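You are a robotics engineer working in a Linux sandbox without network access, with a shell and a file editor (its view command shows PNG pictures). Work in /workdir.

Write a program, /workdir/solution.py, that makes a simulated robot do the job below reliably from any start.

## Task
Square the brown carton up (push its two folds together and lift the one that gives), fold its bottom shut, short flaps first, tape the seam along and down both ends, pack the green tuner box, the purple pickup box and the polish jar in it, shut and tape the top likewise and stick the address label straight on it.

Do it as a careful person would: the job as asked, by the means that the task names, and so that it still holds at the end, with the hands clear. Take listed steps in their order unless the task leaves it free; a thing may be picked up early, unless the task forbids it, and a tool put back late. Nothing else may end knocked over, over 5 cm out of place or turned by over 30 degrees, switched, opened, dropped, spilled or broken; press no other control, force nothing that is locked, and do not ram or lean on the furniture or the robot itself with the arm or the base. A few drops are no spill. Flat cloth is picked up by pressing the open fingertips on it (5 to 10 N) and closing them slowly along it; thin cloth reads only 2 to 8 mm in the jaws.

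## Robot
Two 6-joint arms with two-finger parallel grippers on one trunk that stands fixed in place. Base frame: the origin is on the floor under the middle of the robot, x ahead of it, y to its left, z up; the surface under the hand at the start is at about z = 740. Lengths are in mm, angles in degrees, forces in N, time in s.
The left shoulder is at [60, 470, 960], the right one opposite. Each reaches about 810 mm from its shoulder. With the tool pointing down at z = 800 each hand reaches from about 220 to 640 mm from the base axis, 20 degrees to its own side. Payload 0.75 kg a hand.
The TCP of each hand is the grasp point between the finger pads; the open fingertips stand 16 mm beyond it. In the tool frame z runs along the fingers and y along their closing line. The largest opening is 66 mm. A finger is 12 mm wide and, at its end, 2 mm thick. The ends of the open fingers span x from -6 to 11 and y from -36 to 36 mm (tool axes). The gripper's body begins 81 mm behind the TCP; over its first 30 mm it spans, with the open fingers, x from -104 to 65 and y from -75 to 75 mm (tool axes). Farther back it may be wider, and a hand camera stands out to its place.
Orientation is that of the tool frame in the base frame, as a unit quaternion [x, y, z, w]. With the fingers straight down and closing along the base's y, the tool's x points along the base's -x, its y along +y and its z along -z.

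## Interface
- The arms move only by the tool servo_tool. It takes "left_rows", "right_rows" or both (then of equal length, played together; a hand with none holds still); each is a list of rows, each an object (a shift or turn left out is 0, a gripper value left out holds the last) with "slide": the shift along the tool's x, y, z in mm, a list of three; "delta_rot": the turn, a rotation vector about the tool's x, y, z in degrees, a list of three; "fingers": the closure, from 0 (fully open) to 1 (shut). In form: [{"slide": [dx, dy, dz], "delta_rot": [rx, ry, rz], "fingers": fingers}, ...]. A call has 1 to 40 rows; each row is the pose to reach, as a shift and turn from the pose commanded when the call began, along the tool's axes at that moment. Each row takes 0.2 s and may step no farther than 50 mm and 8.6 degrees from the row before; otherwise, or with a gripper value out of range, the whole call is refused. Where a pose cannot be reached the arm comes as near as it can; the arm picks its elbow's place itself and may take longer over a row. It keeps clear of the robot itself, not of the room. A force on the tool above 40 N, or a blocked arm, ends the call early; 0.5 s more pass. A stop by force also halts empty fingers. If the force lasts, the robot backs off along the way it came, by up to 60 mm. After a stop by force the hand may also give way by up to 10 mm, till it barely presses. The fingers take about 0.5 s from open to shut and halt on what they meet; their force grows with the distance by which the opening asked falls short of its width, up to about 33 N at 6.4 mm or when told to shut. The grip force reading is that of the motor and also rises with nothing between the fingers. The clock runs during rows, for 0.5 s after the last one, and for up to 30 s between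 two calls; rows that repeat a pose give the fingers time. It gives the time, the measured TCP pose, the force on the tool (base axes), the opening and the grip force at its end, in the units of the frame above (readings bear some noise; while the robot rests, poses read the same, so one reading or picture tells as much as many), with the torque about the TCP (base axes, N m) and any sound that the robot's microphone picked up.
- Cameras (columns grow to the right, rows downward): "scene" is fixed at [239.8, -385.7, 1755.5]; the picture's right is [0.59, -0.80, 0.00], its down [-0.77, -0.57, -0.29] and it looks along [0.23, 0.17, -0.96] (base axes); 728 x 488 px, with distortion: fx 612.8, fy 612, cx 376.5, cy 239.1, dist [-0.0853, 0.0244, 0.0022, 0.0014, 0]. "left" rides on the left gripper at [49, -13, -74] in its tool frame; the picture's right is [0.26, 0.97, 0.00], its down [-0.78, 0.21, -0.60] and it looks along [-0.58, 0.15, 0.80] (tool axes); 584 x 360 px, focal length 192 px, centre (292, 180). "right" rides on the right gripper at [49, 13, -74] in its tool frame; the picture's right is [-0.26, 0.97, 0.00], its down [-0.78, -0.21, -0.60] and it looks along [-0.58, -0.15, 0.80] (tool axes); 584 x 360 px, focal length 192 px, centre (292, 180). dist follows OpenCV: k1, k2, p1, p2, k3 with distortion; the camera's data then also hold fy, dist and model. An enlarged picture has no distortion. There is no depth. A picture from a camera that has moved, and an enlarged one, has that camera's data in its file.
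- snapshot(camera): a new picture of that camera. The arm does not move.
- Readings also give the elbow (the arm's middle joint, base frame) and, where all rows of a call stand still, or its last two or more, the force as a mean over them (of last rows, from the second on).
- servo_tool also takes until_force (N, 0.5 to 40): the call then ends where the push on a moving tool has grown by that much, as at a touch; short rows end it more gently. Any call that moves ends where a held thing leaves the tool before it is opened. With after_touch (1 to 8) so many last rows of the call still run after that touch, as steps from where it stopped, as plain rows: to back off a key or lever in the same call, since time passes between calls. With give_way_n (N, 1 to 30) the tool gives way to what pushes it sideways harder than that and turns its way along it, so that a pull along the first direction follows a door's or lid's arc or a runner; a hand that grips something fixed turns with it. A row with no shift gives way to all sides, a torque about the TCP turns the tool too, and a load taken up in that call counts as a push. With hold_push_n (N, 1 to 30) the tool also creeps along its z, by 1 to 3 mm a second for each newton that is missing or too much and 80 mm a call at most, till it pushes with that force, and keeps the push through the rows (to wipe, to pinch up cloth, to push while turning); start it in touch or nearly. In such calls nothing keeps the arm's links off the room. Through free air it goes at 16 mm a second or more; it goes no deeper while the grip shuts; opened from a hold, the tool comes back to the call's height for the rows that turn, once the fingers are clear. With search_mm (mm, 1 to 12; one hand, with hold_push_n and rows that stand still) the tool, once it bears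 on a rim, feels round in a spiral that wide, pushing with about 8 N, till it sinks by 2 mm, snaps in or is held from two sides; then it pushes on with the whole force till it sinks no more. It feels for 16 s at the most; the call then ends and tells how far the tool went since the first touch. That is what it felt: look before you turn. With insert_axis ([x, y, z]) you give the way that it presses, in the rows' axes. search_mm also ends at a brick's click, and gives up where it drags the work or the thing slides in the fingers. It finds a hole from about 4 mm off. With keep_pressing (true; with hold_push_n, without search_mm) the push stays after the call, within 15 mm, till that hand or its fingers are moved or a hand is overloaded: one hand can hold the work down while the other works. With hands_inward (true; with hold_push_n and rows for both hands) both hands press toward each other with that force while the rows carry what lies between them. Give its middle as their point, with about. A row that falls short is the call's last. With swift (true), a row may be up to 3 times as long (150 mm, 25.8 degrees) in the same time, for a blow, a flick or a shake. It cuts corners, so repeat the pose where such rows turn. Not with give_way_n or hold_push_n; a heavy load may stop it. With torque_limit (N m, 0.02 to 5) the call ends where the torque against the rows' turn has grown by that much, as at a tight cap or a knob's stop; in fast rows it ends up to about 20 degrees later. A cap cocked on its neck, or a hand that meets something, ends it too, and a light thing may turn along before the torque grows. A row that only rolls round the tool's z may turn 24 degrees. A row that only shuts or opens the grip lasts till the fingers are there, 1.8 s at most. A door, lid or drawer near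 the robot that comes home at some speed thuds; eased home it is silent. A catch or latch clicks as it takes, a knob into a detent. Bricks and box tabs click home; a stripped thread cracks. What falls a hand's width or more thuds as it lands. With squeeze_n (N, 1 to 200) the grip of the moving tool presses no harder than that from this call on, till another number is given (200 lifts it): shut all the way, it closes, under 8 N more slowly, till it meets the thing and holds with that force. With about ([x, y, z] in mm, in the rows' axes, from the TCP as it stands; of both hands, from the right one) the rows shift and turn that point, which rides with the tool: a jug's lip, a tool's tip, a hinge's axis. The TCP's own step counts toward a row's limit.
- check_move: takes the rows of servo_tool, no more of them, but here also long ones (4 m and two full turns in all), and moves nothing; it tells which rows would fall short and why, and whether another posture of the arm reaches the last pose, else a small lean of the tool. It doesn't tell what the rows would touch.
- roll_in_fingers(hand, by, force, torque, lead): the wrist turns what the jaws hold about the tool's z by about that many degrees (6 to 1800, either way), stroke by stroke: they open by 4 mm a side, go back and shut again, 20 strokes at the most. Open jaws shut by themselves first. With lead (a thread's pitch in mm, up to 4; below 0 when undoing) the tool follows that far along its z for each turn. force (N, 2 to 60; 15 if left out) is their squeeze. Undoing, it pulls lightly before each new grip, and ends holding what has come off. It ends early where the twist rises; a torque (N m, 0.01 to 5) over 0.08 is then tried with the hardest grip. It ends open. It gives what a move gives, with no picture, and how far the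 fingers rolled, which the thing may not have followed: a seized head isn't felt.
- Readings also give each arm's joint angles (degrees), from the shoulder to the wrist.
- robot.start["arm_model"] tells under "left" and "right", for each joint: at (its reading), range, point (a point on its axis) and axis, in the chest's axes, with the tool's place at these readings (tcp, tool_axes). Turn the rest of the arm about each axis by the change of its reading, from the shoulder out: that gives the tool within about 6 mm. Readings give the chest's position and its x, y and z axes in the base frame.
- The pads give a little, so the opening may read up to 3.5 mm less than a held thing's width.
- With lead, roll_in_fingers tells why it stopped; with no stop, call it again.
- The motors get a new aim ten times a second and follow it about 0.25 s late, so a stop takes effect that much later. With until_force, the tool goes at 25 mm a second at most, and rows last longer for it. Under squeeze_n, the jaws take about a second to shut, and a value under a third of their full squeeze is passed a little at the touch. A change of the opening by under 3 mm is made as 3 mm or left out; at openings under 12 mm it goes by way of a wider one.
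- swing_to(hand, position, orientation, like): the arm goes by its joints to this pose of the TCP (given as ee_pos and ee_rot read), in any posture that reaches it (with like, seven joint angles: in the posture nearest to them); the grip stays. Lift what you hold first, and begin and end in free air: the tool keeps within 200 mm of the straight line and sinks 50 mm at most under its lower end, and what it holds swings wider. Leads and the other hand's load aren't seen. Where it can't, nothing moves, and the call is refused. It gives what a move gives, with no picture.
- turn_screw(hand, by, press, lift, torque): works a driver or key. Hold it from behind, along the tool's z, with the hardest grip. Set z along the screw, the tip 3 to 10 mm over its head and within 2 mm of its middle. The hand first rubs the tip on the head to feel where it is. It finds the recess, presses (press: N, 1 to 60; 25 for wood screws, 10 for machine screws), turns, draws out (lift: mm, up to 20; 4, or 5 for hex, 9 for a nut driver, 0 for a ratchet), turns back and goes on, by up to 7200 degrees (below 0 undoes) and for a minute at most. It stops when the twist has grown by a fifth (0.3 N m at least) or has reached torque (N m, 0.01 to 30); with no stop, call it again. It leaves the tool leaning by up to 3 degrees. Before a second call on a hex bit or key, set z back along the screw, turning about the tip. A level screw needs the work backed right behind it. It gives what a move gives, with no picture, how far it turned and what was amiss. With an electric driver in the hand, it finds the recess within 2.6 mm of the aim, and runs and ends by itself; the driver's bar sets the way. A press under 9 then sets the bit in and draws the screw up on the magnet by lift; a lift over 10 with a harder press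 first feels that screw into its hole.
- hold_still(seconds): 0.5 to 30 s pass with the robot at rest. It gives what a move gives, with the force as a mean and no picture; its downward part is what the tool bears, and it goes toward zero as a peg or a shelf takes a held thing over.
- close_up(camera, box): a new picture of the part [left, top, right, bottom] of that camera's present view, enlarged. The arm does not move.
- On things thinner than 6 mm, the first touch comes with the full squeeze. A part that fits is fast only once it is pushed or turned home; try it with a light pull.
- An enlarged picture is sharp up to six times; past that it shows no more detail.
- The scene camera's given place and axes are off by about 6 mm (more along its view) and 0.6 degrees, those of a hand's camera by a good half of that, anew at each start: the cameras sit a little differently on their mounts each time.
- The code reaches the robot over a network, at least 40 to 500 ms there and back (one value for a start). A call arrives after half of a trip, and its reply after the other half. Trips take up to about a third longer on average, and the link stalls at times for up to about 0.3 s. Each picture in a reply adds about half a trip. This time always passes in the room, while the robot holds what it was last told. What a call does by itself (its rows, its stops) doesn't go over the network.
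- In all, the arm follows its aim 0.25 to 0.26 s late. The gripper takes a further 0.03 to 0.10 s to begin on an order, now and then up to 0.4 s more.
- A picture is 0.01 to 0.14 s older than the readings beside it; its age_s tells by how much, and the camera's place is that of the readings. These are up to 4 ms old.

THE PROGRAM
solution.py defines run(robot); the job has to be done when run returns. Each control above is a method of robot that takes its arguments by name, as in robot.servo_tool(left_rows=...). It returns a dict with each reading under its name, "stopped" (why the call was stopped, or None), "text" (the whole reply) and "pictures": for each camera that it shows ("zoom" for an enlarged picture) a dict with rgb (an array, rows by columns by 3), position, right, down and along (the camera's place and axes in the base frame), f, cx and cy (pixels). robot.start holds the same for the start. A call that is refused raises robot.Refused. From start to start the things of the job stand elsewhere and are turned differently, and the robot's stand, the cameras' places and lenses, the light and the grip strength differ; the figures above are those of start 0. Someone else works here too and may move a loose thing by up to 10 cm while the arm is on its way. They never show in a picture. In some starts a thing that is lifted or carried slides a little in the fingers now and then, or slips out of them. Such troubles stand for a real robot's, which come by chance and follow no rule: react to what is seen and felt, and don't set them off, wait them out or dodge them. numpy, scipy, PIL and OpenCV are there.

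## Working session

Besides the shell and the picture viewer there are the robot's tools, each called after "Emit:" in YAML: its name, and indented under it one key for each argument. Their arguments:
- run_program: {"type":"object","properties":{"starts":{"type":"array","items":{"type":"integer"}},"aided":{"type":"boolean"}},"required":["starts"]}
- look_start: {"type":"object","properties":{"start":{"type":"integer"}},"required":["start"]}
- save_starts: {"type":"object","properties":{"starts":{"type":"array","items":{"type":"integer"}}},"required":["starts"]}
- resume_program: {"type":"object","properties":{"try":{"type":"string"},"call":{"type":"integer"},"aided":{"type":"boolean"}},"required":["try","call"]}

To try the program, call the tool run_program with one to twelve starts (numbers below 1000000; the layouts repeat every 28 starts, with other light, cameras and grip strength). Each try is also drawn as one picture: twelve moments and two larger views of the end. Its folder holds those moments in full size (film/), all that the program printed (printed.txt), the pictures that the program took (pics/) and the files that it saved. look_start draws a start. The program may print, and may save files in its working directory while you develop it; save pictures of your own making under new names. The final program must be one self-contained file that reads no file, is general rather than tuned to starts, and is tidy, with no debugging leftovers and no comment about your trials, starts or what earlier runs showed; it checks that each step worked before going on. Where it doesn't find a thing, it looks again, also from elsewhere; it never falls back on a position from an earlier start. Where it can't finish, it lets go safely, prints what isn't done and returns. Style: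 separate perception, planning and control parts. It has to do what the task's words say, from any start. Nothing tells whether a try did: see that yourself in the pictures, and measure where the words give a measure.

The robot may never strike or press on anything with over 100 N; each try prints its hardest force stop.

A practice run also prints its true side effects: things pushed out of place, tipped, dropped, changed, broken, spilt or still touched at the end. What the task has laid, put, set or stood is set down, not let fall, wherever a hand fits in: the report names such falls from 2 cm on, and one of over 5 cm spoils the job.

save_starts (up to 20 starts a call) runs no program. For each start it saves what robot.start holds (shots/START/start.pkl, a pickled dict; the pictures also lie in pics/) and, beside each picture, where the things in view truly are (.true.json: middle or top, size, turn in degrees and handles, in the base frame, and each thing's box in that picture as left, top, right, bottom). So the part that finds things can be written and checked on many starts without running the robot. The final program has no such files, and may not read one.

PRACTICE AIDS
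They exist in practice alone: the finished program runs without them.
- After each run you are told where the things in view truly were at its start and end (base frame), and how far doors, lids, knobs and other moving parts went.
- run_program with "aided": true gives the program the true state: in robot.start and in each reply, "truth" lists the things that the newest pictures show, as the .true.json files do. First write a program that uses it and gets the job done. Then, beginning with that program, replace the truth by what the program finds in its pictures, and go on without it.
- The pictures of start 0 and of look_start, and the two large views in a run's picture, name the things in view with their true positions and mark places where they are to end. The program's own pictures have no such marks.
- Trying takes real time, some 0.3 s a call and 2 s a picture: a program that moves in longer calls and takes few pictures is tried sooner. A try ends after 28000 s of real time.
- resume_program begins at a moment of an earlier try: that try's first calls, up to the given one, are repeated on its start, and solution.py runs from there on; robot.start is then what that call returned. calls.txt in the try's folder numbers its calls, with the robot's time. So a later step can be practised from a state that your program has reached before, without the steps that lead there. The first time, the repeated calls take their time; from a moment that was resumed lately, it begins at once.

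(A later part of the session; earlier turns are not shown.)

```bash
cd /workdir; cat dev/shape.py dev/geo.py
```

```text
def lattice(xs, ys, zs):
    return np.array(np.meshgrid(xs, ys, zs), float).reshape(3, -1).T


def cuboid(size, middle=(0, 0, 0)):
    return lattice(*[(-s / 2, s / 2) for s in size]) + middle


def cylinder(radius, low, high, n=20):
    a = np.linspace(0, 2 * np.pi, n, endpoint=False)
    return np.array([(radius * np.cos(t), radius * np.sin(t), z) for t in a for z in (low, high)])


def place(x, y, yaw, z=TABLE):
    return pose((x, y, z), rz(yaw))


def heading(v):
    return np.degrees(np.arctan2(v[1], v[0]))


def wrapped(angle, period=360.0):
    return (angle + period / 2) % period - period / 2


LENGTH, WIDTH, WALL, FLAP, CARD = 240.0, 170.0, 101.0, 85.5, 3.5
SIDES = ('left', 'front', 'right', 'back')


def wall_frames(corner):
    """Frames in the middle of the carton's walls (x along the wall, y inward, z toward the upper flaps) and their lengths.

    The carton's own frame has x along the seam toward the left and y toward the front wall; corner is 90 when it is square.
    """
    c, s = WIDTH / 2 * np.cos(np.radians(corner)), WIDTH / 2 * np.sin(np.radians(corner))
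    ends = np.array([(LENGTH / 2 - c, -s, 0), (LENGTH / 2 + c, s, 0), (c - LENGTH / 2, s, 0), (-LENGTH / 2 - c, -s, 0)])
    return [(pose((a + b) / 2, rz(heading(b - a))) @ pose((0, -CARD / 2, 0)), length)
            for a, b, length in zip(ends, np.roll(ends, -1, axis=0), (WIDTH, LENGTH) * 2)]


def hinge_height(length):
    return 51.0 if length == LENGTH else 47.0


def carton_solids(K, corner, upper, lower):
    """The twelve panels of the carton; upper and lower give the angles by which its flaps are folded in."""
    out = []
    for (F, length), up, down in zip(wall_frames(corner), upper, lower):
        h = hinge_height(length)
        out.append(apply(K @ F, cuboid((length, CARD, 2 * h))))
        for k, angle in ((1, up), (-1, down)):
            c, s = np.cos(np.radians(angle)), np.sin(np.radians(angle))
            panel = cuboid((length - 3, CARD, FLAP), (0, 0, FLAP / 2)) @ np.array([[1, 0, 0], [0, c, -s], [0, s, c]])
            out.append(apply(K @ F, (panel + (0, 0, h)) * (1, 1, k)))
    return out


def lying_frame(x, y, yaw, corner):
    """The carton's frame when its front wall lies at this place on the table, the bottom flaps toward the robot."""
    c, s = WIDTH / 2 * np.cos(np.radians(corner)), WIDTH / 2 * np.sin(np.radians(corner))
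    return place(x, y, yaw) @ pose((0, -c, CARD + s), np.column_stack([Y, -Z, -X]))


class Carton:
    """The carton: values are x, y, its turn, its corner's angle and the angles of the upper flaps; z tells how it stands."""

    name = 'carton'
    LYING, BOTTOM_UP, TOP_UP = TABLE, TABLE + 136.5, TABLE + 53.5

    def __init__(self, values=None, z=TABLE):
        self.values, self.z = None if values is None else np.array(values, float), z

    @property
    def base(self):
        return place(*self.values[:3])

    @property
    def frame(self):
        x, y, yaw, corner = self.values[:4]
        return lying_frame(x, y, yaw, corner) if self.z == self.LYING else place(x, y, yaw + 90, self.z)

    @property
    def seam(self):
        """The frame in the middle of the upper opening, at the height of the short flaps' hinges."""
        return self.frame @ pose((0, 0, hinge_height(WIDTH)))

    def hinge(self, side):
        """The frame on an upper flap's hinge: x along it, y inward, z up."""
        F, length = wall_frames(self.values[3])[SIDES.index(side)]
        return self.frame @ F @ pose((0, 0, hinge_height(length)))

    @property
    def solids(self):
        return carton_solids(self.frame, self.values[3], self.values[4:], [90.0 * (self.z == self.TOP_UP)] * 4)

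    def parts(self, values):
        return {'brown': Carton(values, self.z).solids}

    @property
    def blocks(self):
        P = apply(inv(self.base), np.vstack(self.solids))
        return [Block(self.base @ pose((P.min(0) + P.max(0)) / 2), np.ptp(P, axis=0))]


ITEMS = {'green tuner box': (115.0, 50.0, 34.0), 'purple pickup box': (90.0, 52.0, 38.0), 'polish jar': (52.0, 52.0, 42.0)}
FEEDER, LABEL = (120.0, 118.0, 75.0), (46.0, 76.0, 0.4)
EASEL = pose(R=ry(30))
HANDLE = cuboid((129, 18, 29), (-125, -24, 0))
ROLL = cylinder(52.5, -23, 25, 24) + (0, 1.5, 0)
ROLLER = vec(105.7, -62.3, 0)
GUN = np.vstack([cylinder(54, -29, 29, 8), lattice((94, 118), (-74, -38), (-29, 29)), lattice((-193, -130), (-33, -11), (-18, 18))])


def item_solids(name, T):
    size = ITEMS[name]
    return [apply(T, cylinder(size[0] / 2, 0, size[2]) if name == 'polish jar' else cuboid(size, (0, 0, size[2] / 2)))]


def finger_points(opening, side):
    return np.vstack([lattice((-3 - 0.25 * d, 11 + 0.24 * d), [side * (opening / 2 + w) for w in (0, 2 + 0.36 * d)], (16 - d,))
                      for d in (0, 20, 42, 65)])


BODY = np.vstack([lattice((-25, 25), (-75, -38, 0, 38, 75), (-72, -97)),
                  lattice((-104, -65), (-22, 22), (-81, -108, -135)),
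                  lattice((45, 66), (-22, 22), (-66, -86)),
                  lattice((-32, 32), (-28, 28), (-120, -160, -200, -225))])
FOREARM = lattice((-30, 30), (-30, 30), (0, 75, 150, 225, 290))


def hand_points(opening=66.0):
    """Points on the outside of a hand, in the tool frame."""
    return np.vstack([finger_points(opening, -1), finger_points(opening, 1), BODY])


class Block:
    """An obstacle: a box given by the pose of its middle and its size."""

    def __init__(self, T, size):
        self.T, self.half = T, np.asarray(size, float) / 2

    def distance(self, points):
        d = np.abs((points - self.T[:3, 3]) @ self.T[:3, :3]) - self.half
        return np.linalg.norm(np.maximum(d, 0), axis=-1) + np.minimum(d.max(axis=-1), 0)

    @property
    def corners(self):
        return apply(self.T, cuboid(2 * self.half))


def standing_block(T, size):
    return Block(T @ pose((0, 0, size[2] / 2)), size)


SHELF = 833.0
PLATFORM = Block(pose((-120, 0, SHELF - 200)), (600, 1180, 400))
POST = Block(pose((-250, 0, 1200)), (240, 240, 800))
TOP = Block(pose((600, 0, TABLE - 100)), (900, 2400, 200))


def column(hand):
    return Block(pose((60, 470 * SIDE[hand], 900)), (150, 150, 180))


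def arm_blocks(hand, q):
    upper, fore, _, tool = links(hand, q)
    return [Block(upper @ pose((15, 0, 150)), (110, 80, 380)), Block(fore @ pose((0, 0, 150)), (70, 75, 340)),
            Block(tool @ pose((-19, 0, -105)), (172, 50, 75)), Block(tool @ pose((0, 0, -85)), (52, 152, 30)),
            Block(tool @ pose((0, 0, -28)), (44, 100, 88)), Block(tool @ pose((0, 0, -165)), (66, 60, 130))]


def direction(azimuth, down=0.0):
    return rz(azimuth) @ ry(down) @ X


def level(azimuth, down, roll=0.0):
    """Tool axes with the fingers pointing this way and the jaws level, the camera under them; then rolled."""
    return aim(direction(azimuth, down), direction(azimuth + 90)) @ rz(roll)


def leaning(way, angle):
    """The direction that leans from straight down toward a level direction by this angle."""
    return -Z * np.cos(np.radians(angle)) + unit(way) * np.sin(np.radians(angle))
def clearance(path, blocks, opening=66.0):
    points = hand_points(opening)
    points = np.vstack([apply(T, points) for T in path])
    return min([999.0] + [float(b.distance(points).min()) for b in blocks])


def ease(hand, path, flip=0):
    """How far, in degrees, an arm stays from its limits, its own body and a straight wrist along a path; below 0: out of reach."""
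    first = postures(hand, path[0])
    qs = follow(hand, path, first[flip]) if first else None
    if qs is None or min(margin(q) for q in qs) < 0.5:
        return -99.0
    points = np.vstack([apply(T, hand_points()) for T in path])
    own = np.hypot(points[:, 0] - 60, points[:, 1] - 470 * SIDE[hand]).min() - 95
    step = np.abs(np.diff(qs, axis=0)).max() if len(qs) > 1 else 0
    return min(min(margin(q) for q in qs), (qs[:, 2].min() - 18), 160 - qs[:, 2].max(), np.abs(qs[:, 4]).min() - 4,
               PLATFORM.distance(points).min() - 8, own, 60 - step)


def carton_block(U, height=89.0):
    """The standing carton, from the frame on its upper hinges, with the flaps that high over them."""
    tall = U[2, 3] + height - TABLE
    return Block(U @ pose((0, 0, height - tall / 2)), (250, 180, tall))


def way_round(hand, qa, qb, blocks, room=25.0, held=None):
    """Joint angles that take an arm from qa to qb clear of the obstacles."""
    points = hand_points() if held is None else np.vstack([hand_points(), held])
    blocks = blocks + [TOP, PLATFORM, POST, column(hand)]

    def free(q):
        _, fore, _, tool = links(hand, q)
        P = np.vstack([apply(tool, points), apply(fore, FOREARM)])
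        return np.array([b.distance(P).min() for b in blocks]), tool[:3, 3]

    (ca, pa), (cb, pb) = free(qa), free(qb)

    def steps(a, b):
        n = int(np.ceil(np.max(np.abs(b - a) / (3, 3, 4, 6, 6, 6)))) + 1
        return np.linspace(a, b, n + 1)[1:]

    def passable(a, b):
        qs = steps(a, b)
        for q in qs[np.argsort(np.arange(len(qs)) % 4, kind='stable')]:
            c, p = free(q)
            need = np.minimum(room, np.minimum(ca + 0.15 * np.linalg.norm(p - pa), cb + 0.15 * np.linalg.norm(p - pb)) - 3)
            if (c < need).any():
                return False
        return True

    def length(qs):
        return np.linalg.norm(np.diff(qs, axis=0) * (1, 1, 1, 0.6, 0.6, 0.4), axis=1).sum()

    if passable(qa, qb):
        return list(steps(qa, qb))
    rng = np.random.default_rng(0)
    low, high = vec(-25, -45, 20, -150, 8, -172), vec(115, 68, 150, 150, 122, 172)
    for spread in (0.5, 1.0, 1.6):
        near = [[q] + [v for v in (np.clip(q + spread * rng.normal((0, -14, 0, 0, -8, 0), (16, 14, 14, 14, 22, 14)), low, high)
                                   for _ in range(30)) if passable(q, v)] for q in (qa, qb)]
        for way in sorted(([qa, a, b, qb] for a in near[0] for b in near[1]), key=length)[:150]:
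            if passable(way[1], way[2]):
                return [q for a, b in zip(way, way[1:]) if a is not b for q in steps(a, b)]
    raise Trouble('the %s arm finds no way round' % hand)


def looking(hand, target, azimuth, down, distance, roll=0.0):
    """The pose in which a hand's camera sees a target beyond the fingertips, along the given direction."""
    R = level(azimuth, down, roll) @ ry(9)
    return pose(np.asarray(target, float) - distance * direction(azimuth, down) - R @ vec(49, -13 * SIDE[hand], -74), R)


def bearing(hand, point):
    return heading(np.asarray(point)[:2] - (60, 470 * SIDE[hand]))


def shortfall(value, enough, least):
    """0 where a margin is enough, 1 where it is the least that will do, and steeply more below that."""
    return (max(enough - value, 0) / (enough - least)) ** 2


def strain(hand, path):
    return shortfall(ease(hand, path), 20, 3)


def best(options, cost, what, limit=4.0):
    """The option of the least cost, which has to be under the limit."""
    value, option = min(((cost(o), o) for o in options), key=lambda pair: pair[0], default=(np.inf, None))
    if value > limit:
        raise Trouble('no way to %s' % what)
    return option
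```

```bash
cd /workdir; cat dev/plan.py
```

```text
def grasps_of(name):
    """Tool poses on a thing that is to be packed, in its frame, each with what speaks against it."""
    jar = name == 'polish jar'
    return [(pose((along, 0, 26 + 0.3 * abs(lean)), rz(turn) @ ry(tilt) @ rot(X, lean) @ aim(-Z, Y)), abs(tilt) / 200 + abs(lean) / 40 + abs(along) / 150)
            for turn in range(0, 360, 20 if jar else 180) for tilt in (-30, -15, 0, 15, 30)
            for lean in ((0,) if jar else (-10, -5, 0, 5, 10)) for along in ((0,) if jar else (-28, 0, 28))]


def item_points(name):
    length, width, height = ITEMS[name]
    return lattice(np.linspace(-length / 2, length / 2, 5), (-width / 2, width / 2), (0, height))


def way_up(hand, T, held, blocks):
    """Poses that lift a thing, first out from under whatever stands too near."""
    ways = [[shifted(T, (*side, z)) for z in (12, 85)] for side in [(0, 0)] + [25 * direction(a)[:2] for a in range(0, 360, 45)]]
    return max(ways, key=lambda way: min(min(b.distance(apply(way[0], held)).min() for b in blocks), 12) + min(ease(hand, way), 10))


def above(T, height=105.0):
    """The pose from which a hand comes down to a grasp."""
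    return shifted(T, height * unit(Z - T[:3, 2]))


def pick_cost(hand, T, blocks):
    return strain(hand, [above(T), T]) + shortfall(clearance(line(above(T), T), blocks), 14, 3)


def jaws_level(R):
    """The nearest tool axes in which the jaws close on the level."""
    y = unit(R[:, 1] * (1, 1, 0))
    return aim(R[:, 2] - y * (y @ R[:, 2]), y)


def stop_pose(F, azimuth, flip):
    """The left hand's shut fingers on the table, as a stop for the flat carton's left fold."""
    way = direction(azimuth)
    return F @ tip_pose((-30, 131, 1), aim(leaning(way, 42), -way) @ rz(flip)) @ pose((-5, 0, 0))


def notch_pose(F, corner, preload=0.0, rise=0.0):
    """The right hand, open, with its lower fingertip in the lying carton's right fold."""
    R = aim(leaning(Y, 25), Y)
    tip = vec(-25, preload - LENGTH / 2, 2 + rise) + WIDTH * (rot(X, -corner) @ -Y)
    return F @ pose(tip - R @ vec(0, -33, 16), R)


def lying(F, corner):
    return Carton((*F[:2, 3], heading(F[:, 0]), corner, 0, 0, 0, 0))


def edge_points(solids):
    return np.vstack([np.linspace(s[i], s[j], 9) for s in solids for i, j in ((0, 3), (0, 4), (0, 2), (0, 1), (7, 6), (7, 5), (7, 3))])


def room_for(carton, blocks):
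    points = edge_points(carton.solids)
    return min(b.distance(points).min() for b in blocks)


OVERBENT = 136.0


STOPS = [(azimuth, flip) for azimuth in (-105, -90, -75, -60) for flip in (180, 0)]


def stop_cost(F, way, blocks):
    T = stop_pose(F, *way)
    wall = Block(F @ pose((0, 100, 100)), (274, 42, 160))
    return pick_cost('left', T, blocks) + shortfall(wall.distance(apply(T, BODY)).min(), 10, 2) + abs(way[0] + 90) / 100


def overbend_cost(F, slide, blocks):
    moved = F @ pose((0, 11 - slide, 0))
    return (shortfall(room_for(lying(moved, OVERBENT + 3), blocks), 20, 6) + 0.3 * (slide > 0) + slide / 300
            + strain('right', [notch_pose(moved, a) for a in (90, 115, OVERBENT)]))


def squarings(F, blocks):
    """Ways to square the carton, with their costs: how the left hand stands, and how far both hands then slide it to the right."""
    stops = {way: stop_cost(F, way, blocks) for way in STOPS}
    slides = {slide: overbend_cost(F, slide, blocks) for slide in (0, 25, 50, 75, 100)}
    return {(way, slide): a + b + strain('left', [stop_pose(F @ pose((0, -slide - 8, 0)), *way)])
            for way, a in stops.items() for slide, b in slides.items() if a + b < 20}


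def plan_flat(here, blocks):
    """The place to which the flat carton is best slid, so that the hands have room to square it and stand it up."""
    room = min(room_for(lying(here, 2), blocks), 20)

    def cost(F):
        on_the_way = min(room_for(lying(blend(here, F, t), 2), blocks) for t in (0.33, 0.67))
        total = (shortfall(on_the_way, room, room - 10) + shortfall(room_for(lying(F, 2), blocks), 30, 10)
                 + pick_cost('right', notch_pose(F, 2, -25), blocks) + shortfall(F[0, 3], 470, 400) + abs(heading(F[:, 0])) / 60)
        return total + 0.4 * (F is not here) + (min(squarings(F, blocks).values(), default=20) if total < 8 else 20)

    return best([here] + [place(x, y, turn) for x in range(335, 480, 20) for y in range(-280, -110, 20) for turn in (-10, 0, 10, 20)],
                cost, 'find room for the carton', 12)


def tipped(F, W, angle):
    """The frame in the middle of the carton, turned as the lying one's base, while it is tipped up from F and taken to W."""
    share = min(1.0, angle / 60)
    share *= share * (3 - 2 * share)
    a, late = np.radians(angle), np.radians(max(angle, 60))
    ahead = share * (88.5 * np.sin(late) - 136.5 * np.cos(late) - 88.5)
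    height = 136.5 * np.sin(a) + 88.5 * np.cos(a) + 2 * np.sin(2 * a) + min(2, angle / 3)
    return blend(F, W, share) @ pose((ahead, 0, height), ry(angle))


def tipping_pose(F, W, angle, grasp, back=0.0, turn=0.0):
    """A hand on a short bottom flap; grasp gives its side, the offset along it, the fingers' slope and their roll."""
    side, offset, slope, roll = grasp
    return tipped(F, W, angle) @ pose((-108 - back, side * (LENGTH + CARD) / 2, offset), level(0, slope + turn, roll))


def tipping_path(F, W, grasp):
    return ([tipping_pose(F, W, 0, grasp, 50)] + [tipping_pose(F, W, a, grasp) for a in range(0, 91, 10)]
            + [tipping_pose(F, W, 90, grasp, 25, -10), tipping_pose(F, W, 90, grasp, 52, -20)])


def standing(spot, z=Carton.BOTTOM_UP):
    return Carton((*spot, 90, 0, 0, 0, 0), z)


def plan_tipping(F, blocks):
    """Where the right hand stands the carton up, and by which grasp."""
    def cost(option):
        spot, grasp = option
        path = tipping_path(F, place(*spot), grasp)
        return (shortfall(max(ease('right', path, 0), ease('right', path, 1)), 20, 3) + shortfall(clearance(path, blocks + [TOP], 46), 20, 5)
                + shortfall(room[spot], 40, 20) + abs(spot[1] + 150) / 500 + abs(spot[2] - 45) / 200)

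    room = {spot: room_for(standing(spot), blocks) for spot in ((390, -170, 40), (390, -230, 40), (390, -230, 20), (360, -230, 40), (350, -230, 20))}
    grasps = [(side, offset, slope, 0) for side in (1, -1) for offset in (-20, 15, 50) for slope in (5, 12, 20, 28)]
    return best([(spot, grasp) for spot in room for grasp in grasps], cost, 'stand the carton up', 8)


def fingertip_pose(P, R, toward):
    """The tool pose that has at P that edge of the fingertips which meets first when they move in a direction."""
    return pose(np.asarray(P, float) - R @ vec(5 + 6 * np.clip(4 * R[:, 0] @ toward, -1, 1), 0, 16), R)


def reaching(U, point, way, toward=-Z):
    """A hand with its fingertips at a point of the frame U; way gives the fingers' azimuth, their slope and their roll."""
    return U @ fingertip_pose(point, level(*way), toward)


def on_flap(H, angle, height, along=0.0):
    """A point on the outside of a flap that is folded in by this angle."""
    return apply(H @ pose(R=rot(X, -angle)), (along, -CARD / 2, height))


def flap_pose(H, grasp, angle, turn, opening=CARD, height=62.0):
    """A hand astride a flap, the outer fingertip on it; grasp gives the place along the hinge, the lean along it and the roll."""
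    along, lean, roll = grasp
    turned = H[:3, :3] @ rot(X, -turn)
    return fingertip_pose(on_flap(H, angle, height, along) + opening / 2 * turned[:, 1],
                          turned @ rot(Y, lean) @ aim(-Z, Y) @ rz(roll), -turned[:, 2])


def fold_stages(pinched, end):
    """Rows of flap angle, hand's turn, opening and height that go on from a pinch: the jaws open, and one finger pushes."""
    opening = [(pinched + 2, pinched, 0, 62), (pinched + 5, pinched - 2, 15, 61), (pinched + 9, pinched - 5, 23, 60)]
    return opening + [(a, np.interp(a, (pinched + 13, 85), (pinched - 9, 0)), 30, 58) for a in np.linspace(pinched + 13, end, 9)]


def flap_block(carton, side, angle=0.0):
    return Block(carton.hinge(side) @ pose(R=rot(X, -angle)) @ pose((0, 0, FLAP / 2)), (LENGTH - 3, CARD, FLAP))


def short_fold_cost(carton, side, grasp, blocks):
    H = carton.hinge(side)
    path = [flap_pose(H, grasp, 0, 0, height=107)] + [flap_pose(H, grasp, a, a) for a in (0, 16, 32, 48)]
    path += [flap_pose(H, grasp, *row) for row in fold_stages(48, SHORT_FOLD)[3::2]]
    return (strain('right', path) + shortfall(clearance(path[3:], [flap_block(carton, s) for s in ('front', 'back')], 30), 10, 3)
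            + shortfall(clearance(path, blocks, 30), 30, 10) + abs(grasp[1]) / 60)


SHORT_FOLD = 104.0
SHORT_GRASPS = [(along, lean, roll) for along in (-20, -10, 0, 10, 20) for lean in (-15, 0, 15) for roll in (0, 180)]
BACK_GRASPS = [(88, lean, 180) for lean in (45, 50)]
HALF_SHUT = 42.0
SURFACE = 5.75
HOLDING = (180, 45, 0)


def back_flap_path(carton, grasp):
    """The left hand goes down the back flap till its inner finger has pushed the short flap in, and bends the back flap over that."""
    H = carton.hinge('back')
    return [flap_pose(H, grasp, a, a, height=h) for a, h in ((0, 105), (0, 35), (0, -12), (HALF_SHUT / 2, -12), (HALF_SHUT, -12), (HALF_SHUT, 62))]


def back_flap_cost(carton, grasp, blocks):
    path = back_flap_path(carton, grasp) + [reaching(carton.seam, (15, 0, SURFACE), HOLDING)]
    return strain('left', path) + shortfall(clearance(path, blocks + [TOP], 30), 25, 6) + (grasp[1] - 45) / 20


def pin_path(carton, pin):
    """The right hand's shut fingers push the right short flap down."""
    return [reaching(carton.seam, (*pin[:2], z), pin[2:]) for z in (110, 40, -14)]


def plan_pin(carton, blocks):
    flaps = [flap_block(carton, 'front'), flap_block(carton, 'back'), flap_block(carton, 'back', HALF_SHUT)]

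    def cost(pin):
        path = pin_path(carton, pin)
        return (strain('right', path) + shortfall(clearance(line(path[0], path[2], 25), flaps, 0), 14, 3)
                + shortfall(clearance(path, blocks, 0), 30, 10) + (-87 - pin[0]) / 40 + abs(pin[3] - 55) / 50)

    return best([(x, y, azimuth, down, roll) for x in (-87, -95) for y in (20, 30) for azimuth in (-20, -10, 0, 10)
                 for down in (42, 48, 55) for roll in (0, 180)], cost, 'hold the short flap down')


def front_push(carton, way, angle):
    """The right hand's shut fingers on the outside of the front flap."""
    H = carton.hinge('front')
    return fingertip_pose(on_flap(H, angle, np.interp(angle, (0, 90), (66, 54)), 55), carton.seam[:3, :3] @ level(*way),
                          H[:3, :3] @ rot(X, -angle) @ Y)


def plan_front_push(carton, grasp, blocks):
    left = [b for T in back_flap_path(carton, grasp)[-2:] + [reaching(carton.seam, (15, 0, SURFACE), HOLDING)]
            for b in arm_blocks('left', posture('left', T))[2:]]

    def cost(way):
        path = [front_push(carton, way, a) for a in (-20, 0, 30, 60, 90)]
        return (strain('right', [shifted(path[0], 60 * Z)] + path) + shortfall(clearance(path, left + blocks, 0), 25, 8)
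                + shortfall(flap_block(carton, 'front').distance(apply(path[1], BODY)).min(), 12, 3) + abs(way[0] + 60) / 100 + abs(way[1] - 60) / 50)

    return best([(azimuth, down, roll) for azimuth in (-90, -75, -60, -45) for down in (45, 52, 60) for roll in (0, 180)], cost, 'fold the front flap')


GUN_GRASP = pose((-80, -22.5, -3), ry(-29.5) @ np.diag([1.0, -1, -1]))

# The roller's way by the seam, in rows of x, z, the handle's lean, and the push along x and z.
TAPE_UP = [(-160, -60, -25, 0, 0), (-140, -60, -25, 0, 0), (-133, -52, -25, 0, 0), (-131, -28, -25, 5, 2), (-131, 0, -25, 5, 3),
           (-131, 14, -22, 4, 4), (-131, 26, -15, 3, 4), (-115, 26, -10, 3, 0), (-100, 19, -10, 3, -8), (-40, 16, -12, 3, -10)]
TAPE_ALONG = [(10, 16, -12, 3, -10), (60, 16, -12, 3, -10), (108, 16, -10, 3, -10), (122, 16, -4, 3, -8)]


def tape_off(slope):
    """The roller goes round the last edge and draws a tail out at this slope; then the handle leans back, so that the blade cuts."""
    def row(angle, length, lean, pull):
        c, s = np.cos(np.radians(angle)), np.sin(np.radians(angle))
        return 123.5 + length * c + 12 * s, SURFACE - length * s + 12 * c, lean, pull * c, -pull * s

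    return ([row(slope / 2, 0, slope / 2 - 14, 3), row(slope, 4, slope - 24, 3), row(slope, 66, slope - 24, 3)],
            [row(slope, 68, slope - 36, 3), row(slope, 72, slope - 48, 3), row(slope, 80, slope - 56, 3)])


def gun_pose(U, x, z, lean, y=0.0):
    """The tool pose that has the gun's roller at a point by the seam, its handle leaning toward the left end."""
    down = -(ry(lean) @ Z)
    R = np.column_stack([down, np.cross(Y, down), Y])
    return U @ pose(vec(x, y, z) - R @ ROLLER, R) @ GUN_GRASP


def gun_path(U, rows):
    return [gun_pose(U, *row[:3]) for row in rows]


def gun_strain(path):
    """With the gun's weight in the hand, the elbow has to stay well bent."""
    qs = follow('right', path, postures('right', path[0])[0]) if ease('right', path) > 0 else None
    return 99.0 if qs is None else strain('right', path) + shortfall(qs[:, 2].min(), 62, 45)


def tape_cost(carton, slope):
    return gun_strain(gun_path(carton.seam, TAPE_UP[::3] + TAPE_ALONG[1::2] + sum(tape_off(slope), []))) + (60 - slope) / 40


SLOPES = (30, 40, 50, 60)


def plan_steadying(carton, slope, blocks):
    """Where the left hand presses on the back flap while the gun goes by."""
    path = gun_path(carton.seam, TAPE_ALONG + sum(tape_off(slope), []))
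    path = route(path[0], path[1:], 20, 10)
    gun = [Block(T @ inv(GUN_GRASP) @ pose(middle), size) for T in path for size, middle in (((108, 108, 58), (0, 0, 0)), ((70, 60, 58), (85, -46, 0)))]

    def cost(option):
        T = reaching(carton.seam, (option[0], -68, SURFACE), option[1:])
        return (strain('left', [shifted(T, 40 * Z), T]) + shortfall(clearance([T], gun, 0), 20, 8) + shortfall(clearance([T], blocks, 0), 25, 8)
                + option[0] / 200 + (50 - option[2]) / 80)

    x, *way = best([(x, azimuth, down, roll) for x in (30, 55, 80) for azimuth in (130, 140, 150) for down in (30, 40, 50) for roll in (0,)],
                   cost, 'steady the carton')
    return (x, -68, SURFACE), way


def wipe_path(U, down):
    """The left hand's fingertips come down on the tape's loose tail and smooth it on to the end wall."""
    return [reaching(U, (x, 0, z), (180, down, 0), -X) for x, z in ((140, 55), (129, 16), (123, -4), (122, -25), (122, -66), (150, -66))]


def wipe_cost(carton, down, blocks):
    path = wipe_path(carton.seam, down)
    return strain('left', path) + shortfall(clearance(path, blocks + [TOP], 20), 20, 6) + abs(down - 25) / 50


WIPES = (15, 25, 35, 45)


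def plan_work(z, blocks, near):
    """The place where both hands can fold and tape the standing carton."""
    def cost(spot):
        carton = standing(spot, z)
        total = shortfall(room_for(carton, blocks), 40, 12) + shortfall(spot[0], 410, 380) + np.hypot(*np.subtract(spot[:2], near)) / 600
        for part in (lambda: min(back_flap_cost(carton, grasp, blocks) for grasp in BACK_GRASPS), lambda: min(tape_cost(carton, s) for s in SLOPES),
                     lambda: min(wipe_cost(carton, down, blocks) for down in WIPES)):
            total += part() if total < 12 else 0
        return total

    spot = best([(x, y, turn) for x in (380, 400, 420, 440) for y in range(-220, -90, 20) for turn in (30, 37, 44, 51, 58)], cost, 'find room to work', 12)
    print('plan work', spot, '%.1f' % cost(spot))
    return spot


BALANCE = pose((0, 0, 15))


def carrying(M, hand, slope, roll):
    """A hand's open fingertips on an end wall; M is the carton's balance point, with z toward its open top."""
    inward = -SIDE[hand] * X
    R = level(heading(inward), slope, roll)
    edge = 6 * np.clip(4 * R[:, 0] @ inward, -1, 1) * level(heading(inward), 0, roll)[:, 0]
    return M @ fingertip_pose(edge - 123.5 * inward, R, inward)


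def turning_over(start, middle, end, sense):
    """The carton's balance point as it is lifted, rolled over and set down, with the hands' shares of their first and last slope."""
    lifted, turned = shifted(start, 36 * Z), middle @ pose(R=rot(X, 180))
    rows = [(T, -1, 0) for T in [start] + line(start, lifted, 9.1)]
    rows += [(blend(lifted, turned, t), t - 1, 0) for t in np.linspace(0, 1, 21)[1:]]
    rows += [(middle @ pose(R=rot(X, sense * a)), 0, 0) for a in np.linspace(180, 0, 33)[1:]]
    rows += [(blend(middle, shifted(end, 40 * Z), t), 0, t) for t in np.linspace(0, 1, 21)[1:]]
    return rows + [(shifted(end, z * Z), 0, 1) for z in (28, 17, 8, 0)]


def carrying_path(rows, hand, first, last, roll):
    """The pose that a hand comes from, its poses on the carton, and the pose that it leaves to."""
    path = [carrying(M, hand, a * first + b * last, roll) for M, a, b in rows]
    ends = [shifted(path[i], 45 * Z + 20 * SIDE[hand] * rows[i][0][:3, 0]) for i in (0, -1)]
    return ends[:1] + path + ends[1:]


def plan_turning(carton, blocks):
    """The carton's way as it is turned over, and each hand's first slope, last slope and roll."""
    start = carton.frame @ pose(R=rot(X, 180)) @ BALANCE
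    outline = apply(inv(BALANCE), edge_points(carton_solids(pose(), 90, [0] * 4, [90] * 4)))
    body = Block(inv(BALANCE) @ pose((0, 0, 41.5)), (247, 177, 190))

    def hand_cost(rows, hand, grasp):
        path = carrying_path(rows, hand, *grasp)
        own = min(body.distance(apply(inv(rows[i][0]) @ path[k], BODY)).min() for i, k in ((0, 1), (-1, -2)))
        return (shortfall(max(ease(hand, path, flip) for flip in (0, 1)), 20, 3) + shortfall(own, 20, 8)
                + shortfall(clearance(path, blocks + [TOP]), 25, 8) + (grasp[0] + grasp[1]) / 200)

    def plan(spot, turn, sense):
        rows = turning_over(start, place(*spot[:2], turn + 90, 948), standing(spot, Carton.TOP_UP).frame @ BALANCE, sense)
        total, grasps = shortfall(min(b.distance(apply(M, outline)).min() for b in blocks for M, _, _ in rows[8::4]), 25, 8), {}
        for hand in HANDS if total < 8 else ():
            offered = sorted([(a, b, roll) for a in (20, 32, 50) for b in (20, 35, 50) for roll in (0, 180)], key=lambda g: hand_cost(rows[::8], hand, g))
            cost, grasps[hand] = min((hand_cost(rows, hand, g), g) for g in offered[:4])
            total += cost
        print('plan turn', spot, turn, sense, '%.1f' % total, grasps) if total < LOGGED else None
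        return total, spot, rows, grasps

    spots = ((420, -130, 20), (420, -190, 25), (390, -180, 40), (390, -230, 25))
    return best([plan(spot, turn, sense) for spot in spots for turn in (0, 20) for sense in (1, -1)], lambda p: p[0], 'turn the carton over', 12)[1:]


FLOOR = TABLE + 8.3
PACKING = {'polish jar': (-58, 0), 'green tuner box': (48, 0), 'purple pickup box': (48, ITEMS['green tuner box'][2])}


def wall_blocks(carton):
    """The open carton's walls, with their flaps upright."""
    return [Block(carton.frame @ F @ pose((0, 0, FLAP / 2)), (length, CARD, WALL + FLAP + 2)) for F, length in wall_frames(90)]


def packed_frame(carton, name, turn):
    x, height = PACKING[name]
    return place(*apply(carton.frame, (x, 0, 0))[:2], heading(carton.frame[:, 0]) + turn, FLOOR + height)


def packing_path(T):
    return [shifted(T, z * Z) for z in (225 - (T[2, 3] - FLOOR - 26), 110, 75, 40, 0)]


def packing_cost(hand, T, blocks):
    path = packing_path(T)
    return strain(hand, path) + shortfall(clearance(path[1:], blocks), 10, 2)


def packings(hand, carton, name, blocks):
    """The grasps by which a thing can be set in the carton: each with its cost and the thing's turn there."""
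    out, known = [], {}
    for grasp, cost in grasps_of(name):
        if abs(grasp[2, 1]) < 0.01:
            turns = [t - heading(grasp[:3, 1]) for t in (90, 270)]
            poses = [packed_frame(carton, name, t) @ grasp for t in turns]
            for T in poses:
                key = tuple(T.round(2).ravel() + 0.0)
                known[key] = known[key] if key in known else packing_cost(hand, T, blocks)
            out.append(min(((grasp, cost + known[tuple(T.round(2).ravel() + 0.0)], t) for T, t in zip(poses, turns)), key=lambda o: o[1]))
    return [option for option in out if option[1] < 6]


ON_FEEDER = pose((-60, 0, FEEDER[2]))


def label_pose(F, pinch, slope, back=0.0, up=0.0):
    """The left hand's fingertips, one above the other, on a label; pinch gives their place along its edge, their azimuth and roll."""
    along, azimuth, roll = pinch
    return F @ fingertip_pose(vec(-14, along, up) - back * direction(azimuth), level(azimuth, slope, roll), Z)


def peeling_path(F, pinch, slope):
    return [label_pose(F, pinch, slope, *step) for step in ((40, 70), (35, 6), (0, 0), (4, 10), (14, 26), (35, 70))]


def laying_path(F, pinch, slope):
    """The label's far edge touches down first; then the fingertips come down round it, and slide out."""
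    far = ((cuboid(LABEL) - (-14, pinch[0], 0)) @ direction(pinch[1])).max()
    drop, short = far * np.sin(np.radians(slope)), far * (1 - np.cos(np.radians(slope)))
    return [label_pose(F, pinch, slope, *step)
            for step in ((0, 90), (-short, drop + 12), (-short, drop), (-short / 4, drop / 2), (0, 4), (30, 9), (45, 60))]


def label_place(carton, shift):
    return carton.seam @ pose((shift, -42, SURFACE), rz(180))


def plan_label(feeder, carton, blocks):
    """The pinch on the label, the hand's slope at the feeder and at the carton, and the label's shift from the carton's middle."""
    body = Block(carton.seam @ pose((0, 0, SURFACE - 54)), (247, 177, 108))

    def taking(pinch, slope):
        path = peeling_path(feeder.frame @ ON_FEEDER, pinch, slope)
        return strain('left', path) + slope / 60 + shortfall(clearance(path, blocks + [body, TOP], 30), 14, 4), slope

    def laying(pinch, slope, shift):
        path = laying_path(label_place(carton, shift), pinch, slope)
        return (strain('left', path) + shortfall(clearance(path, blocks + feeder.blocks, 0), 14, 4) + slope / 60 + shift / 60
                + shortfall(body.distance(apply(path[4], BODY)).min(), 8, 2)), slope, shift

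    def plan(pinch):
        take = min(taking(pinch, slope) for slope in (12, 18, 26, 34))
        lay = min(laying(pinch, slope, shift) for slope in SLOPES_L for shift in (0, 14))
        return take[0] + lay[0] + abs(pinch[1]) / 80, pinch, take[1], *lay[1:]

    pinches = [(along, azimuth, roll) for along, azimuth in PINCHES for roll in (90, -90)]
    return best([plan(pinch) for pinch in pinches], lambda p: p[0], 'take the label', 12)[1:]


SLOPES_L = (18, 26, 34, 44)
PINCHES = ((0, 20), (0, 0), (0, -20), (10, -35), (20, -50), (20, -65))


def plan_dabbing(F, laid):
    """How the right hand stands to press the label on, clear of the left one."""
    left = arm_blocks('left', postures('left', laid)[0])[2:4]

    def cost(way):
        path = [reaching(F, (12, 0, z), way) for z in (110, 0)]
        return strain('right', path) + shortfall(clearance(path, left), 25, 8) + (70 - way[1]) / 50

    return best([(180, down, roll) for down in (45, 55, 65) for roll in (0, 180)], cost, 'press the label on', 12)
LOGGED=0
```

```bash
cd /workdir; sed -n 1,330p dev/job.py
```

```text
OVERVIEWS = {'left': [((440, 150), -30, 65, 480), ((430, -230), -75, 48, 600), ((430, -230), -50, 45, 520, -50),
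                      ((430, -230), -100, 42, 570, 40), ((430, -230), -75, 45, 520, 150), ((430, -120), -50, 65, 480, -110)],
             'right': [((430, -230), 20, 60, 520), ((430, -230), 75, 45, 520), ((430, -230), -15, 48, 480, -20),
                       ((430, -230), 40, 75, 470, -60), ((430, -230), 50, 52, 470, 140), ((440, -560), -10, 65, 480)]}
REGIONS = {'flat carton': ((430, -140), (200, 220)), 'tape gun': ((480, -570), (220, 260)), 'label feeder': ((570, 110), (220, 230)),
           'leaflet': ((690, -170), (150, 220))}
TRIES = 5
STORE = ((10, -82), (10, 0), (10, 82))


class Job:
    """The steps of the job, and what is known between them."""

    def __init__(self, robot):
        self.rig = Rig(robot)
        self.sight = Sight(self.rig)
        self.things = dict(things_of_the_job(), carton=Carton())
        self.fixed = [Block(pose((600, 0, 780)), (900, 2400, 100)), Block(pose((760, -150, 880)), (400, 700, 280))]
        self.held = dict.fromkeys(HANDS)

    @property
    def carton(self):
        return self.things['carton']

    def blocks(self, *without):
        return self.fixed + [b for name, t in self.things.items() if t.values is not None and name not in without for b in t.blocks]

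    def travel(self, hand, T, fingers=None, then=(), without=()):
        """Takes a hand round the obstacles to a pose from which it can go on through the poses in then."""
        rig, other = self.rig, HANDS[hand == 'left']
        path = [T] + route(T, then, 60, 15)
        flip = int(min(ease(hand, path, 1), 12) > min(ease(hand, path, 0), 12) + 2)
        qs = postures(hand, T)
        if not qs or margin(qs[flip]) < 0:
            raise Trouble('the %s hand cannot reach' % hand)
        blocks = self.blocks(*without) + arm_blocks(other, rig.arm[other].q)
        rig.drive({hand: way_round(hand, rig.arm[hand].want, qs[flip], blocks, held=self.held[hand])},
                  None if fingers is None else {hand: fingers}, push={hand: np.zeros(3)})
        if not rig.reply['stopped'] and not (rig.arm[hand].in_step and np.linalg.norm(rig.arm[hand].lag) < 14):
            rig.swing(hand, qs[flip])

    def holds(self, hand, width):
        return max(width - 6, 0.8) < self.rig.arm[hand].width < width + 4

    def rest(self, hand):
        self.travel(hand, pose((290, 430 * SIDE[hand], 1010), level(0, 90)))

    def look_at(self, hand, point, distance=330.0, turn=0.0):
        """A picture of a point, from as steeply above as the arm can."""
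        blocks = self.blocks()
        options = [(looking(hand, point, bearing(hand, point) + turn + t, down, d), abs(down - 62) / 60 + abs(t) / 90 + (d - distance) / 400)
                   for t in (0, -20, 20) for down in (75, 62, 50, 40) for d in distance + vec(0, 70, 150, 250)]
        T, _ = best(options, lambda o: o[1] + strain(hand, o[:1]) + shortfall(clearance(o[:1], blocks), 40, 30), 'look')
        self.travel(hand, T)
        return self.sight.view(hand)

    def look_for(self, hand, thing, middle, reach):
        """Looks for a thing from several sides."""
        views = []
        for turn, distance in ((0, 380), (35, 420), (-35, 420), (0, 520)):
            views += [self.look_at(hand, (*middle, thing.z), distance, turn)]
            if locate(views[-1:], thing, middle, reach) or locate(views + [self.sight.view('scene')], thing, middle, reach):
                return
        raise Trouble('the %s is not to be seen' % thing.name)

    def survey(self):
        """Finds the things, and with them how far the arms' readings are off."""
        views, carton = [], self.things['flat carton']
        for i in range(len(OVERVIEWS['left'])):
            for hand in HANDS:
                point, *way = OVERVIEWS[hand][i]
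                self.travel(hand, looking(hand, (*point, TABLE), *way), fingers=float(i not in (0, 5)))
            views += [self.sight.view(camera) for camera in HANDS + ('scene',) * (i in (0, 5))]
        open_views = views[:2] + views[-3:-1]
        carton.values, _ = search(views, carton, *REGIONS[carton.name])
        if self.sight.calibrate([carton], views, open_views, (40, 30, 24, 16, 10, 6, 4)) < 0.6:
            raise Trouble('the flat carton is not to be seen')
        regions = {name: REGIONS.get(name, ((410, 130), (220, 260))) for name in ('tape gun', 'label feeder', *ITEMS)}
        found = [self.things[name] for name, region in regions.items() if locate(views, self.things[name], *region)]
        self.sight.calibrate([carton] + found, views, open_views, (6, 4, 3, 3))
        for name, region in regions.items():
            if self.things[name].values is None:
                self.look_for('right' if name == 'tape gun' else 'left', self.things[name], *region)
        locate_leaflet(views, self.things['leaflet'], *REGIONS['leaflet'])
        print('leaflet',self.things['leaflet'].values)
        self.fixed = []
        self.things['carton'], carton.values = lying(carton.frame, 2.0), None

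    def pick(self, hand, thing, options):
        """Takes up a thing that is to be packed, by one of the options, which begin with a grasp and its cost; gives that option."""
        rig = self.rig
        for _ in range(6):
            blocks = self.blocks(thing.name)
            before = thing.frame
            option = best(options, lambda g: pick_cost(hand, before @ g[0], blocks) + g[1], 'reach the ' + thing.name, 8)
            grasp = option[0]
            self.travel(hand, above(before @ grasp), 0, [before @ grasp])
            if not locate([self.sight.view(hand)], thing, thing.values[:2], 25):
                self.look_for(hand, thing, thing.values[:2], 150)
                continue
            if len(thing.turns) > 1:
                thing.values[2] = heading(before[:, 0]) + wrapped(thing.values[2] - heading(before[:, 0]), 180)
            if gap(before, thing.frame)[0] > 20 or gap(before, thing.frame)[1] > 15:
                continue
            T = thing.frame @ grasp
            rig.move(hand, above(T, 45), mm=20)
            rig.move(hand, T, mm=12)
            if not rig.reply['stopped'] and rig.arm[hand].lag[2] > -8:
                rig.grip(hand, 1)
                self.held[hand] = apply(inv(grasp), item_points(thing.name))
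                rig.move(hand, *way_up(hand, T, self.held[hand], blocks), mm=15)
                if self.holds(hand, ITEMS[thing.name][1]):
                    return option
                rig.move(hand, T, mm=15)
                rig.grip(hand, 0)
                self.held[hand] = None
            rig.move(hand, above(T))
        raise Trouble('the %s could not be taken up' % thing.name)

    def put(self, hand, T, closure=0.0):
        """Sets the held thing down from above and lets go."""
        rig, arm = self.rig, self.rig.arm[hand]
        rig.trim(hand)
        rig.move(hand, shifted(T, 12 * Z), mm=20)
        rig.move(hand, shifted(T, -2 * Z), mm=5)
        arm.load, arm.point, self.held[hand] = [], vec(0, 0, 16), None
        rig.grip(hand, closure)
        arm.bias[:] = 0

    def clear_table(self):
        """Sets the things that are to be packed on the robot's platform, where both hands reach them."""
        rig, waiting = self.rig, list(ITEMS)
        for spot in STORE:
            room = {name: min(pick_cost('left', self.things[name].frame @ g, self.blocks(name)) + cost for g, cost in grasps_of(name))
                    for name in waiting}
            thing = self.things[min(room, key=room.get)]
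            grasp, _ = self.pick('left', thing, grasps_of(thing.name))
            upright = pose(grasp[:3, 3], jaws_level(grasp[:3, :3]))
            turns = [t - heading(grasp[:3, 1]) for t in (90, 270)]
            turn = best(turns, lambda t: pick_cost('left', place(*spot, t, SHELF) @ upright, [POST]), 'reach the platform')
            T = place(*spot, turn, SHELF) @ upright
            self.travel('left', shifted(T, 60 * Z), then=[T], without=[thing.name])
            self.put('left', T)
            rig.move('left', shifted(T, 60 * Z))
            thing.values, thing.z = vec(*spot, turn), SHELF
            waiting.remove(thing.name)

    def watch(self, *hands):
        """Takes hands out of the way, to where they see the carton from their own side."""
        middle, blocks = self.carton.frame[:3, 3], self.blocks()
        for hand in hands:
            options = [(looking(hand, middle, -SIDE[hand] * azimuth, down, distance), abs(azimuth - 80) / 50 + abs(down - 42) / 30 + abs(distance - 500) / 200)
                       for azimuth in (65, 80, 95) for down in (32, 42, 52) for distance in (440, 500, 560)]
            T, _ = best(options, lambda o: o[1] + strain(hand, o[:1]) + shortfall(clearance(o[:1], blocks), 60, 30), 'watch the carton')
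            self.travel(hand, T)

    def see_carton(self, flaps=3.0, others=()):
        """Finds the carton anew, and tells whether it is where it was thought to be; others are what else it may be like."""
        before = self.carton
        for attempt in range(3):
            if attempt == 1:
                self.watch(*HANDS)
            views = [self.look_at(h, before.frame[:3, 3], 450) if attempt == 2 else self.sight.view(h) for h in HANDS] + [self.sight.view('scene')]
            carton, agreement = fit_carton(views, before, flaps)
            if agreement < 0.7:
                guess = max((search_carton(views, c, 144, 35) for c in (before, *others)), key=lambda c: brown_area(views, c))
                carton, agreement = max([(carton, agreement), fit_carton(views, guess, flaps)], key=lambda pair: pair[1])
            if agreement > 0.55:
                self.things['carton'] = carton
                shift, turn = gap(carton.frame, before.frame)
                return attempt == 0 and shift < 20 and turn < 10
        raise Trouble('the carton is not to be seen')

    def slide_flat(self):
        """Presses on the flat carton and slides it to where there is room; tells whether it was there already."""
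        rig, here = self.rig, self.carton.base
        F = plan_flat(here, self.blocks('carton'))
        print('plan flat',F[:2,3],'%.0f'%heading(F[:,0]))
        if F is here:
            return True
        grasps = [pose((0, -85, 26), level(a, 90)) for a in range(0, 360, 30)]
        grasp = best(grasps, lambda g: strain('right', [above(here @ g), here @ g, F @ g]), 'slide the carton')
        self.watch('left')
        self.travel('right', above(here @ grasp), 0, [here @ grasp])
        if self.see_carton():
            rig.move('right', shifted(here @ grasp, 10 * Z), mm=20)
            rig.touch('right', -Z, 24, 3)
            height = rig.goal('right')[2, 3] - (here @ grasp)[2, 3]
            rig.move('right', shifted(here @ grasp, height * Z), push=-3 * Z)
            rig.move('right', shifted(F @ grasp, height * Z), mm=8, deg=2)
            rig.move('right', shifted(F @ grasp, height * Z), push=-3 * Z + 2.5 * unit((F - here)[:3, 3] + 1e-6))
            rig.move('right', shifted(F @ grasp, 20 * Z), above(F @ grasp), push=0 * Z)
            self.carton.values[:3] = lying(F, 0).values[:3]
            self.watch('right')
            return self.see_carton()
        return False

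    def lift_fold(self):
        """Pushes the lying carton's folds together, lifts the right one, and bends the corners past square so that they stay."""
        rig, corner = self.rig, self.carton.values[3]
        corner = corner if corner > 7 else 2.0
        ways = squarings(self.carton.base, self.blocks('carton'))
        way, slide = best(ways, ways.get, 'square the carton', 12)
        print('plan',way,slide,'%.1f'%ways[way,slide])
        stop = stop_pose(self.carton.base, *way)
        self.travel('left', shifted(stop, 60 * Z), 1, [stop])
        self.travel('right', notch_pose(self.carton.base, corner, -24, 70), 0)
        if not self.see_carton():
            return
        F, rise = self.carton.base, 0.0
        rig.both(shifted(stop_pose(F, *way), 12 * Z), notch_pose(F, corner, -24, 6), mm=15)
        if not rig.touch('left', -Z, 30, 6):
            raise Trouble('the left hand does not find the table')
        if corner < 7:
            rig.touch('right', -Z, 30, 2.5, 2)
            rise = np.clip(rig.at('right')[2, 3] - notch_pose(F, corner)[2, 3] + 8, -6, 6)
        rig.move('right', notch_pose(F, corner, -24, rise))
        rig.move('right', notch_pose(F, corner, -8, rise), mm=6)
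        if rig.touch('right', F[:3, 1], 56, 4):
            F = F @ pose((0, (rig.at('right') - notch_pose(F, corner))[:3, 3] @ F[:3, 1], 0))
            print('   rise %.1f shift %.1f'%(rise,(F-self.carton.base)[:3,3]@F[:3,1]))

            def lift(*angles):
                return [notch_pose(F, a, np.interp(a, (4, 8, 11, 20, 90), (8, 17, 17, 8, 4)), rise + np.interp(a, (60, 90), (0, -3)))
                        for a in np.arange(*angles)]

            rig.play({'right': lift(corner + 1, corner + 21, 1.0)}); show('lifted','right'); truth()
            if rig.arm['right'].lag @ F[:3, 1] > 10 and corner < 7:
                rig.play({'right': lift(corner + 20, corner, -2.0)})
            elif not rig.play({'right': lift(corner + 22, 91, 2.0)})['stopped']:
                show('90','right'); truth()
                self.bend_corners(F, slide, rise - 3)
        rig.move('right', shifted(rig.goal('right'), 70 * Z - 20 * F[:3, 1]), mm=15)
        rig.move('left', shifted(rig.goal('left'), 30 * Z + 10 * F[:3, 1]))

    def bend_corners(self, F, slide, rise):
        """Goes on from the lifted fold, past square and back."""
        rig = self.rig
        rig.move('left', shifted(rig.at('left'), 3 * Z))
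        if slide:
            rig.both(*(shifted(rig.goal(h), -slide * F[:3, 1]) for h in HANDS), mm=8)
            F = F @ pose((0, -slide, 0))
        rig.move('left', shifted(rig.goal('left'), 12 * F[:3, 1] + 20 * Z), mm=15)
        self.things['carton'] = lying(F, 90.0)
        self.watch('left'); truth('slid')
        rig.play({'right': [notch_pose(F, a, 4, rise) for a in np.linspace(90, OVERBENT, 16)]}); show('over','right'); truth()
        rig.play({'right': [notch_pose(F, a, 4, rise + 5) for a in np.linspace(OVERBENT, 84, 14)]})

    def square_up(self):
        for _ in range(TRIES + 2):
            if self.carton.values[3] < 12 and not self.slide_flat():
                continue
            self.lift_fold()
            self.watch('right', 'left')
            self.see_carton(others=[lying(self.carton.base, a) for a in (2, 25, 50, 70, 90)])
            if self.carton.values[3] > 70:
                return
        raise Trouble('the carton would not open')

    def stand_up(self):
        """Takes the squared carton by a short flap and stands it up, its bottom on top."""
        rig = self.rig
        for _ in range(TRIES):
            hand, (spot, grasp) = 'right', plan_tipping(self.carton.base, self.blocks('carton'))
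            W = place(*spot)
            print('plan',spot,grasp)
            path = tipping_path(self.carton.base, W, grasp)
            self.travel(hand, shifted(path[0], 90 * Z), 0.3, path)
            if not self.see_carton():
                continue
            F, corner = self.carton.base, self.carton.values[3]
            lean = -(grasp[1] + 88.5) / np.tan(np.radians(corner)) * F[:3, 1]
            rig.move(hand, *(shifted(tipping_pose(F, W, 0, grasp, back), lean) for back in (42, 0)), mm=12)
            rig.grip(hand, 1)
            if self.holds(hand, CARD):
                rig.move(hand, tipping_pose(F, W, 0, grasp), mm=6)
                rig.play({hand: [tipping_pose(F, W, a, grasp) for a in np.arange(2.5, 91, 2.5)]}); show('up',hand)
                self.things['carton'] = Carton((*spot[:2], spot[2] + 6, 82, 0, 0, 0, 0), Carton.BOTTOM_UP)
            rig.grip(hand, 0.3)
            rig.move(hand, *(path[:1] if self.carton.z == Carton.LYING else path[-2:]), mm=12)
            self.watch(hand)
            self.see_carton(others=[lying(blend(F, W, k), 80) for k in (0, 1)])
            if self.carton.z == Carton.BOTTOM_UP:
                return
        raise Trouble('the carton could not be stood up')

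    def pinch_short(self, side, spot=None):
        """The right hand takes a short flap, in such a way that it can fold it there or at the given spot; gives the grasp."""
        rig = self.rig
        self.watch('left')
        for _ in range(TRIES):
            blocks, there = self.blocks('carton'), standing(spot, self.carton.z) if spot else self.carton
            H, angle = self.carton.hinge(side), self.carton.values[4 + SIDES.index(side)]
            grasp = best(SHORT_GRASPS, lambda g: short_fold_cost(there, side, g, blocks) + strain('right', [flap_pose(H, g, 0, 0, height=135)]),
                         'fold a short flap', 8)
            self.travel('right', flap_pose(H, grasp, angle, angle, height=135), 0.3, [flap_pose(there.hinge(side), grasp, a, a) for a in (0, 48)])
            if not self.see_carton():
                continue
            H, angle = self.carton.hinge(side), self.carton.values[4 + SIDES.index(side)]
            rig.move('right', *(flap_pose(H, grasp, angle, angle, height=h) for h in (105, 62)), mm=12)
            rig.grip('right', 1)
            if self.holds('right', CARD):
                rig.move('right', flap_pose(H, grasp, 0, 0))
                return grasp
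            rig.grip('right', 0.3)
            rig.move('right', flap_pose(H, grasp, angle, angle, height=135))
        raise Trouble('the %s flap could not be taken' % side)

    def slide_standing(self, spot, grasp):
        """Slides the carton by its right flap; the last turn drags an unfolded carton's corners square."""
        there = standing(spot, self.carton.z)
        H, twist = there.hinge('right'), 14 * (self.carton.values[3] < 88)
        self.rig.move('right', *(flap_pose(H @ pose(R=rz(a)), grasp, 0, 0) for a in (-twist, 0)), mm=6, deg=2)
        self.things['carton'] = there

    def move_to_work(self):
        for _ in range(TRIES):
            spot = plan_work(self.carton.z, self.blocks('carton'), self.carton.values[:2])
            shift, turn = gap(self.carton.base, place(*spot))
            if shift < 10 and turn < 4:
                return
            grasp = self.pinch_short('right', spot)
            self.slide_standing(spot, grasp)
            self.rig.grip('right', 0.3)
            self.rig.move('right', flap_pose(self.carton.hinge('right'), grasp, 0, 0, height=135))
            if self.see_carton():
                return

    def fold_short(self, side, spot=None):
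        """Pinches a short flap, bends it in, and pushes it on so far that it stays bent."""
```

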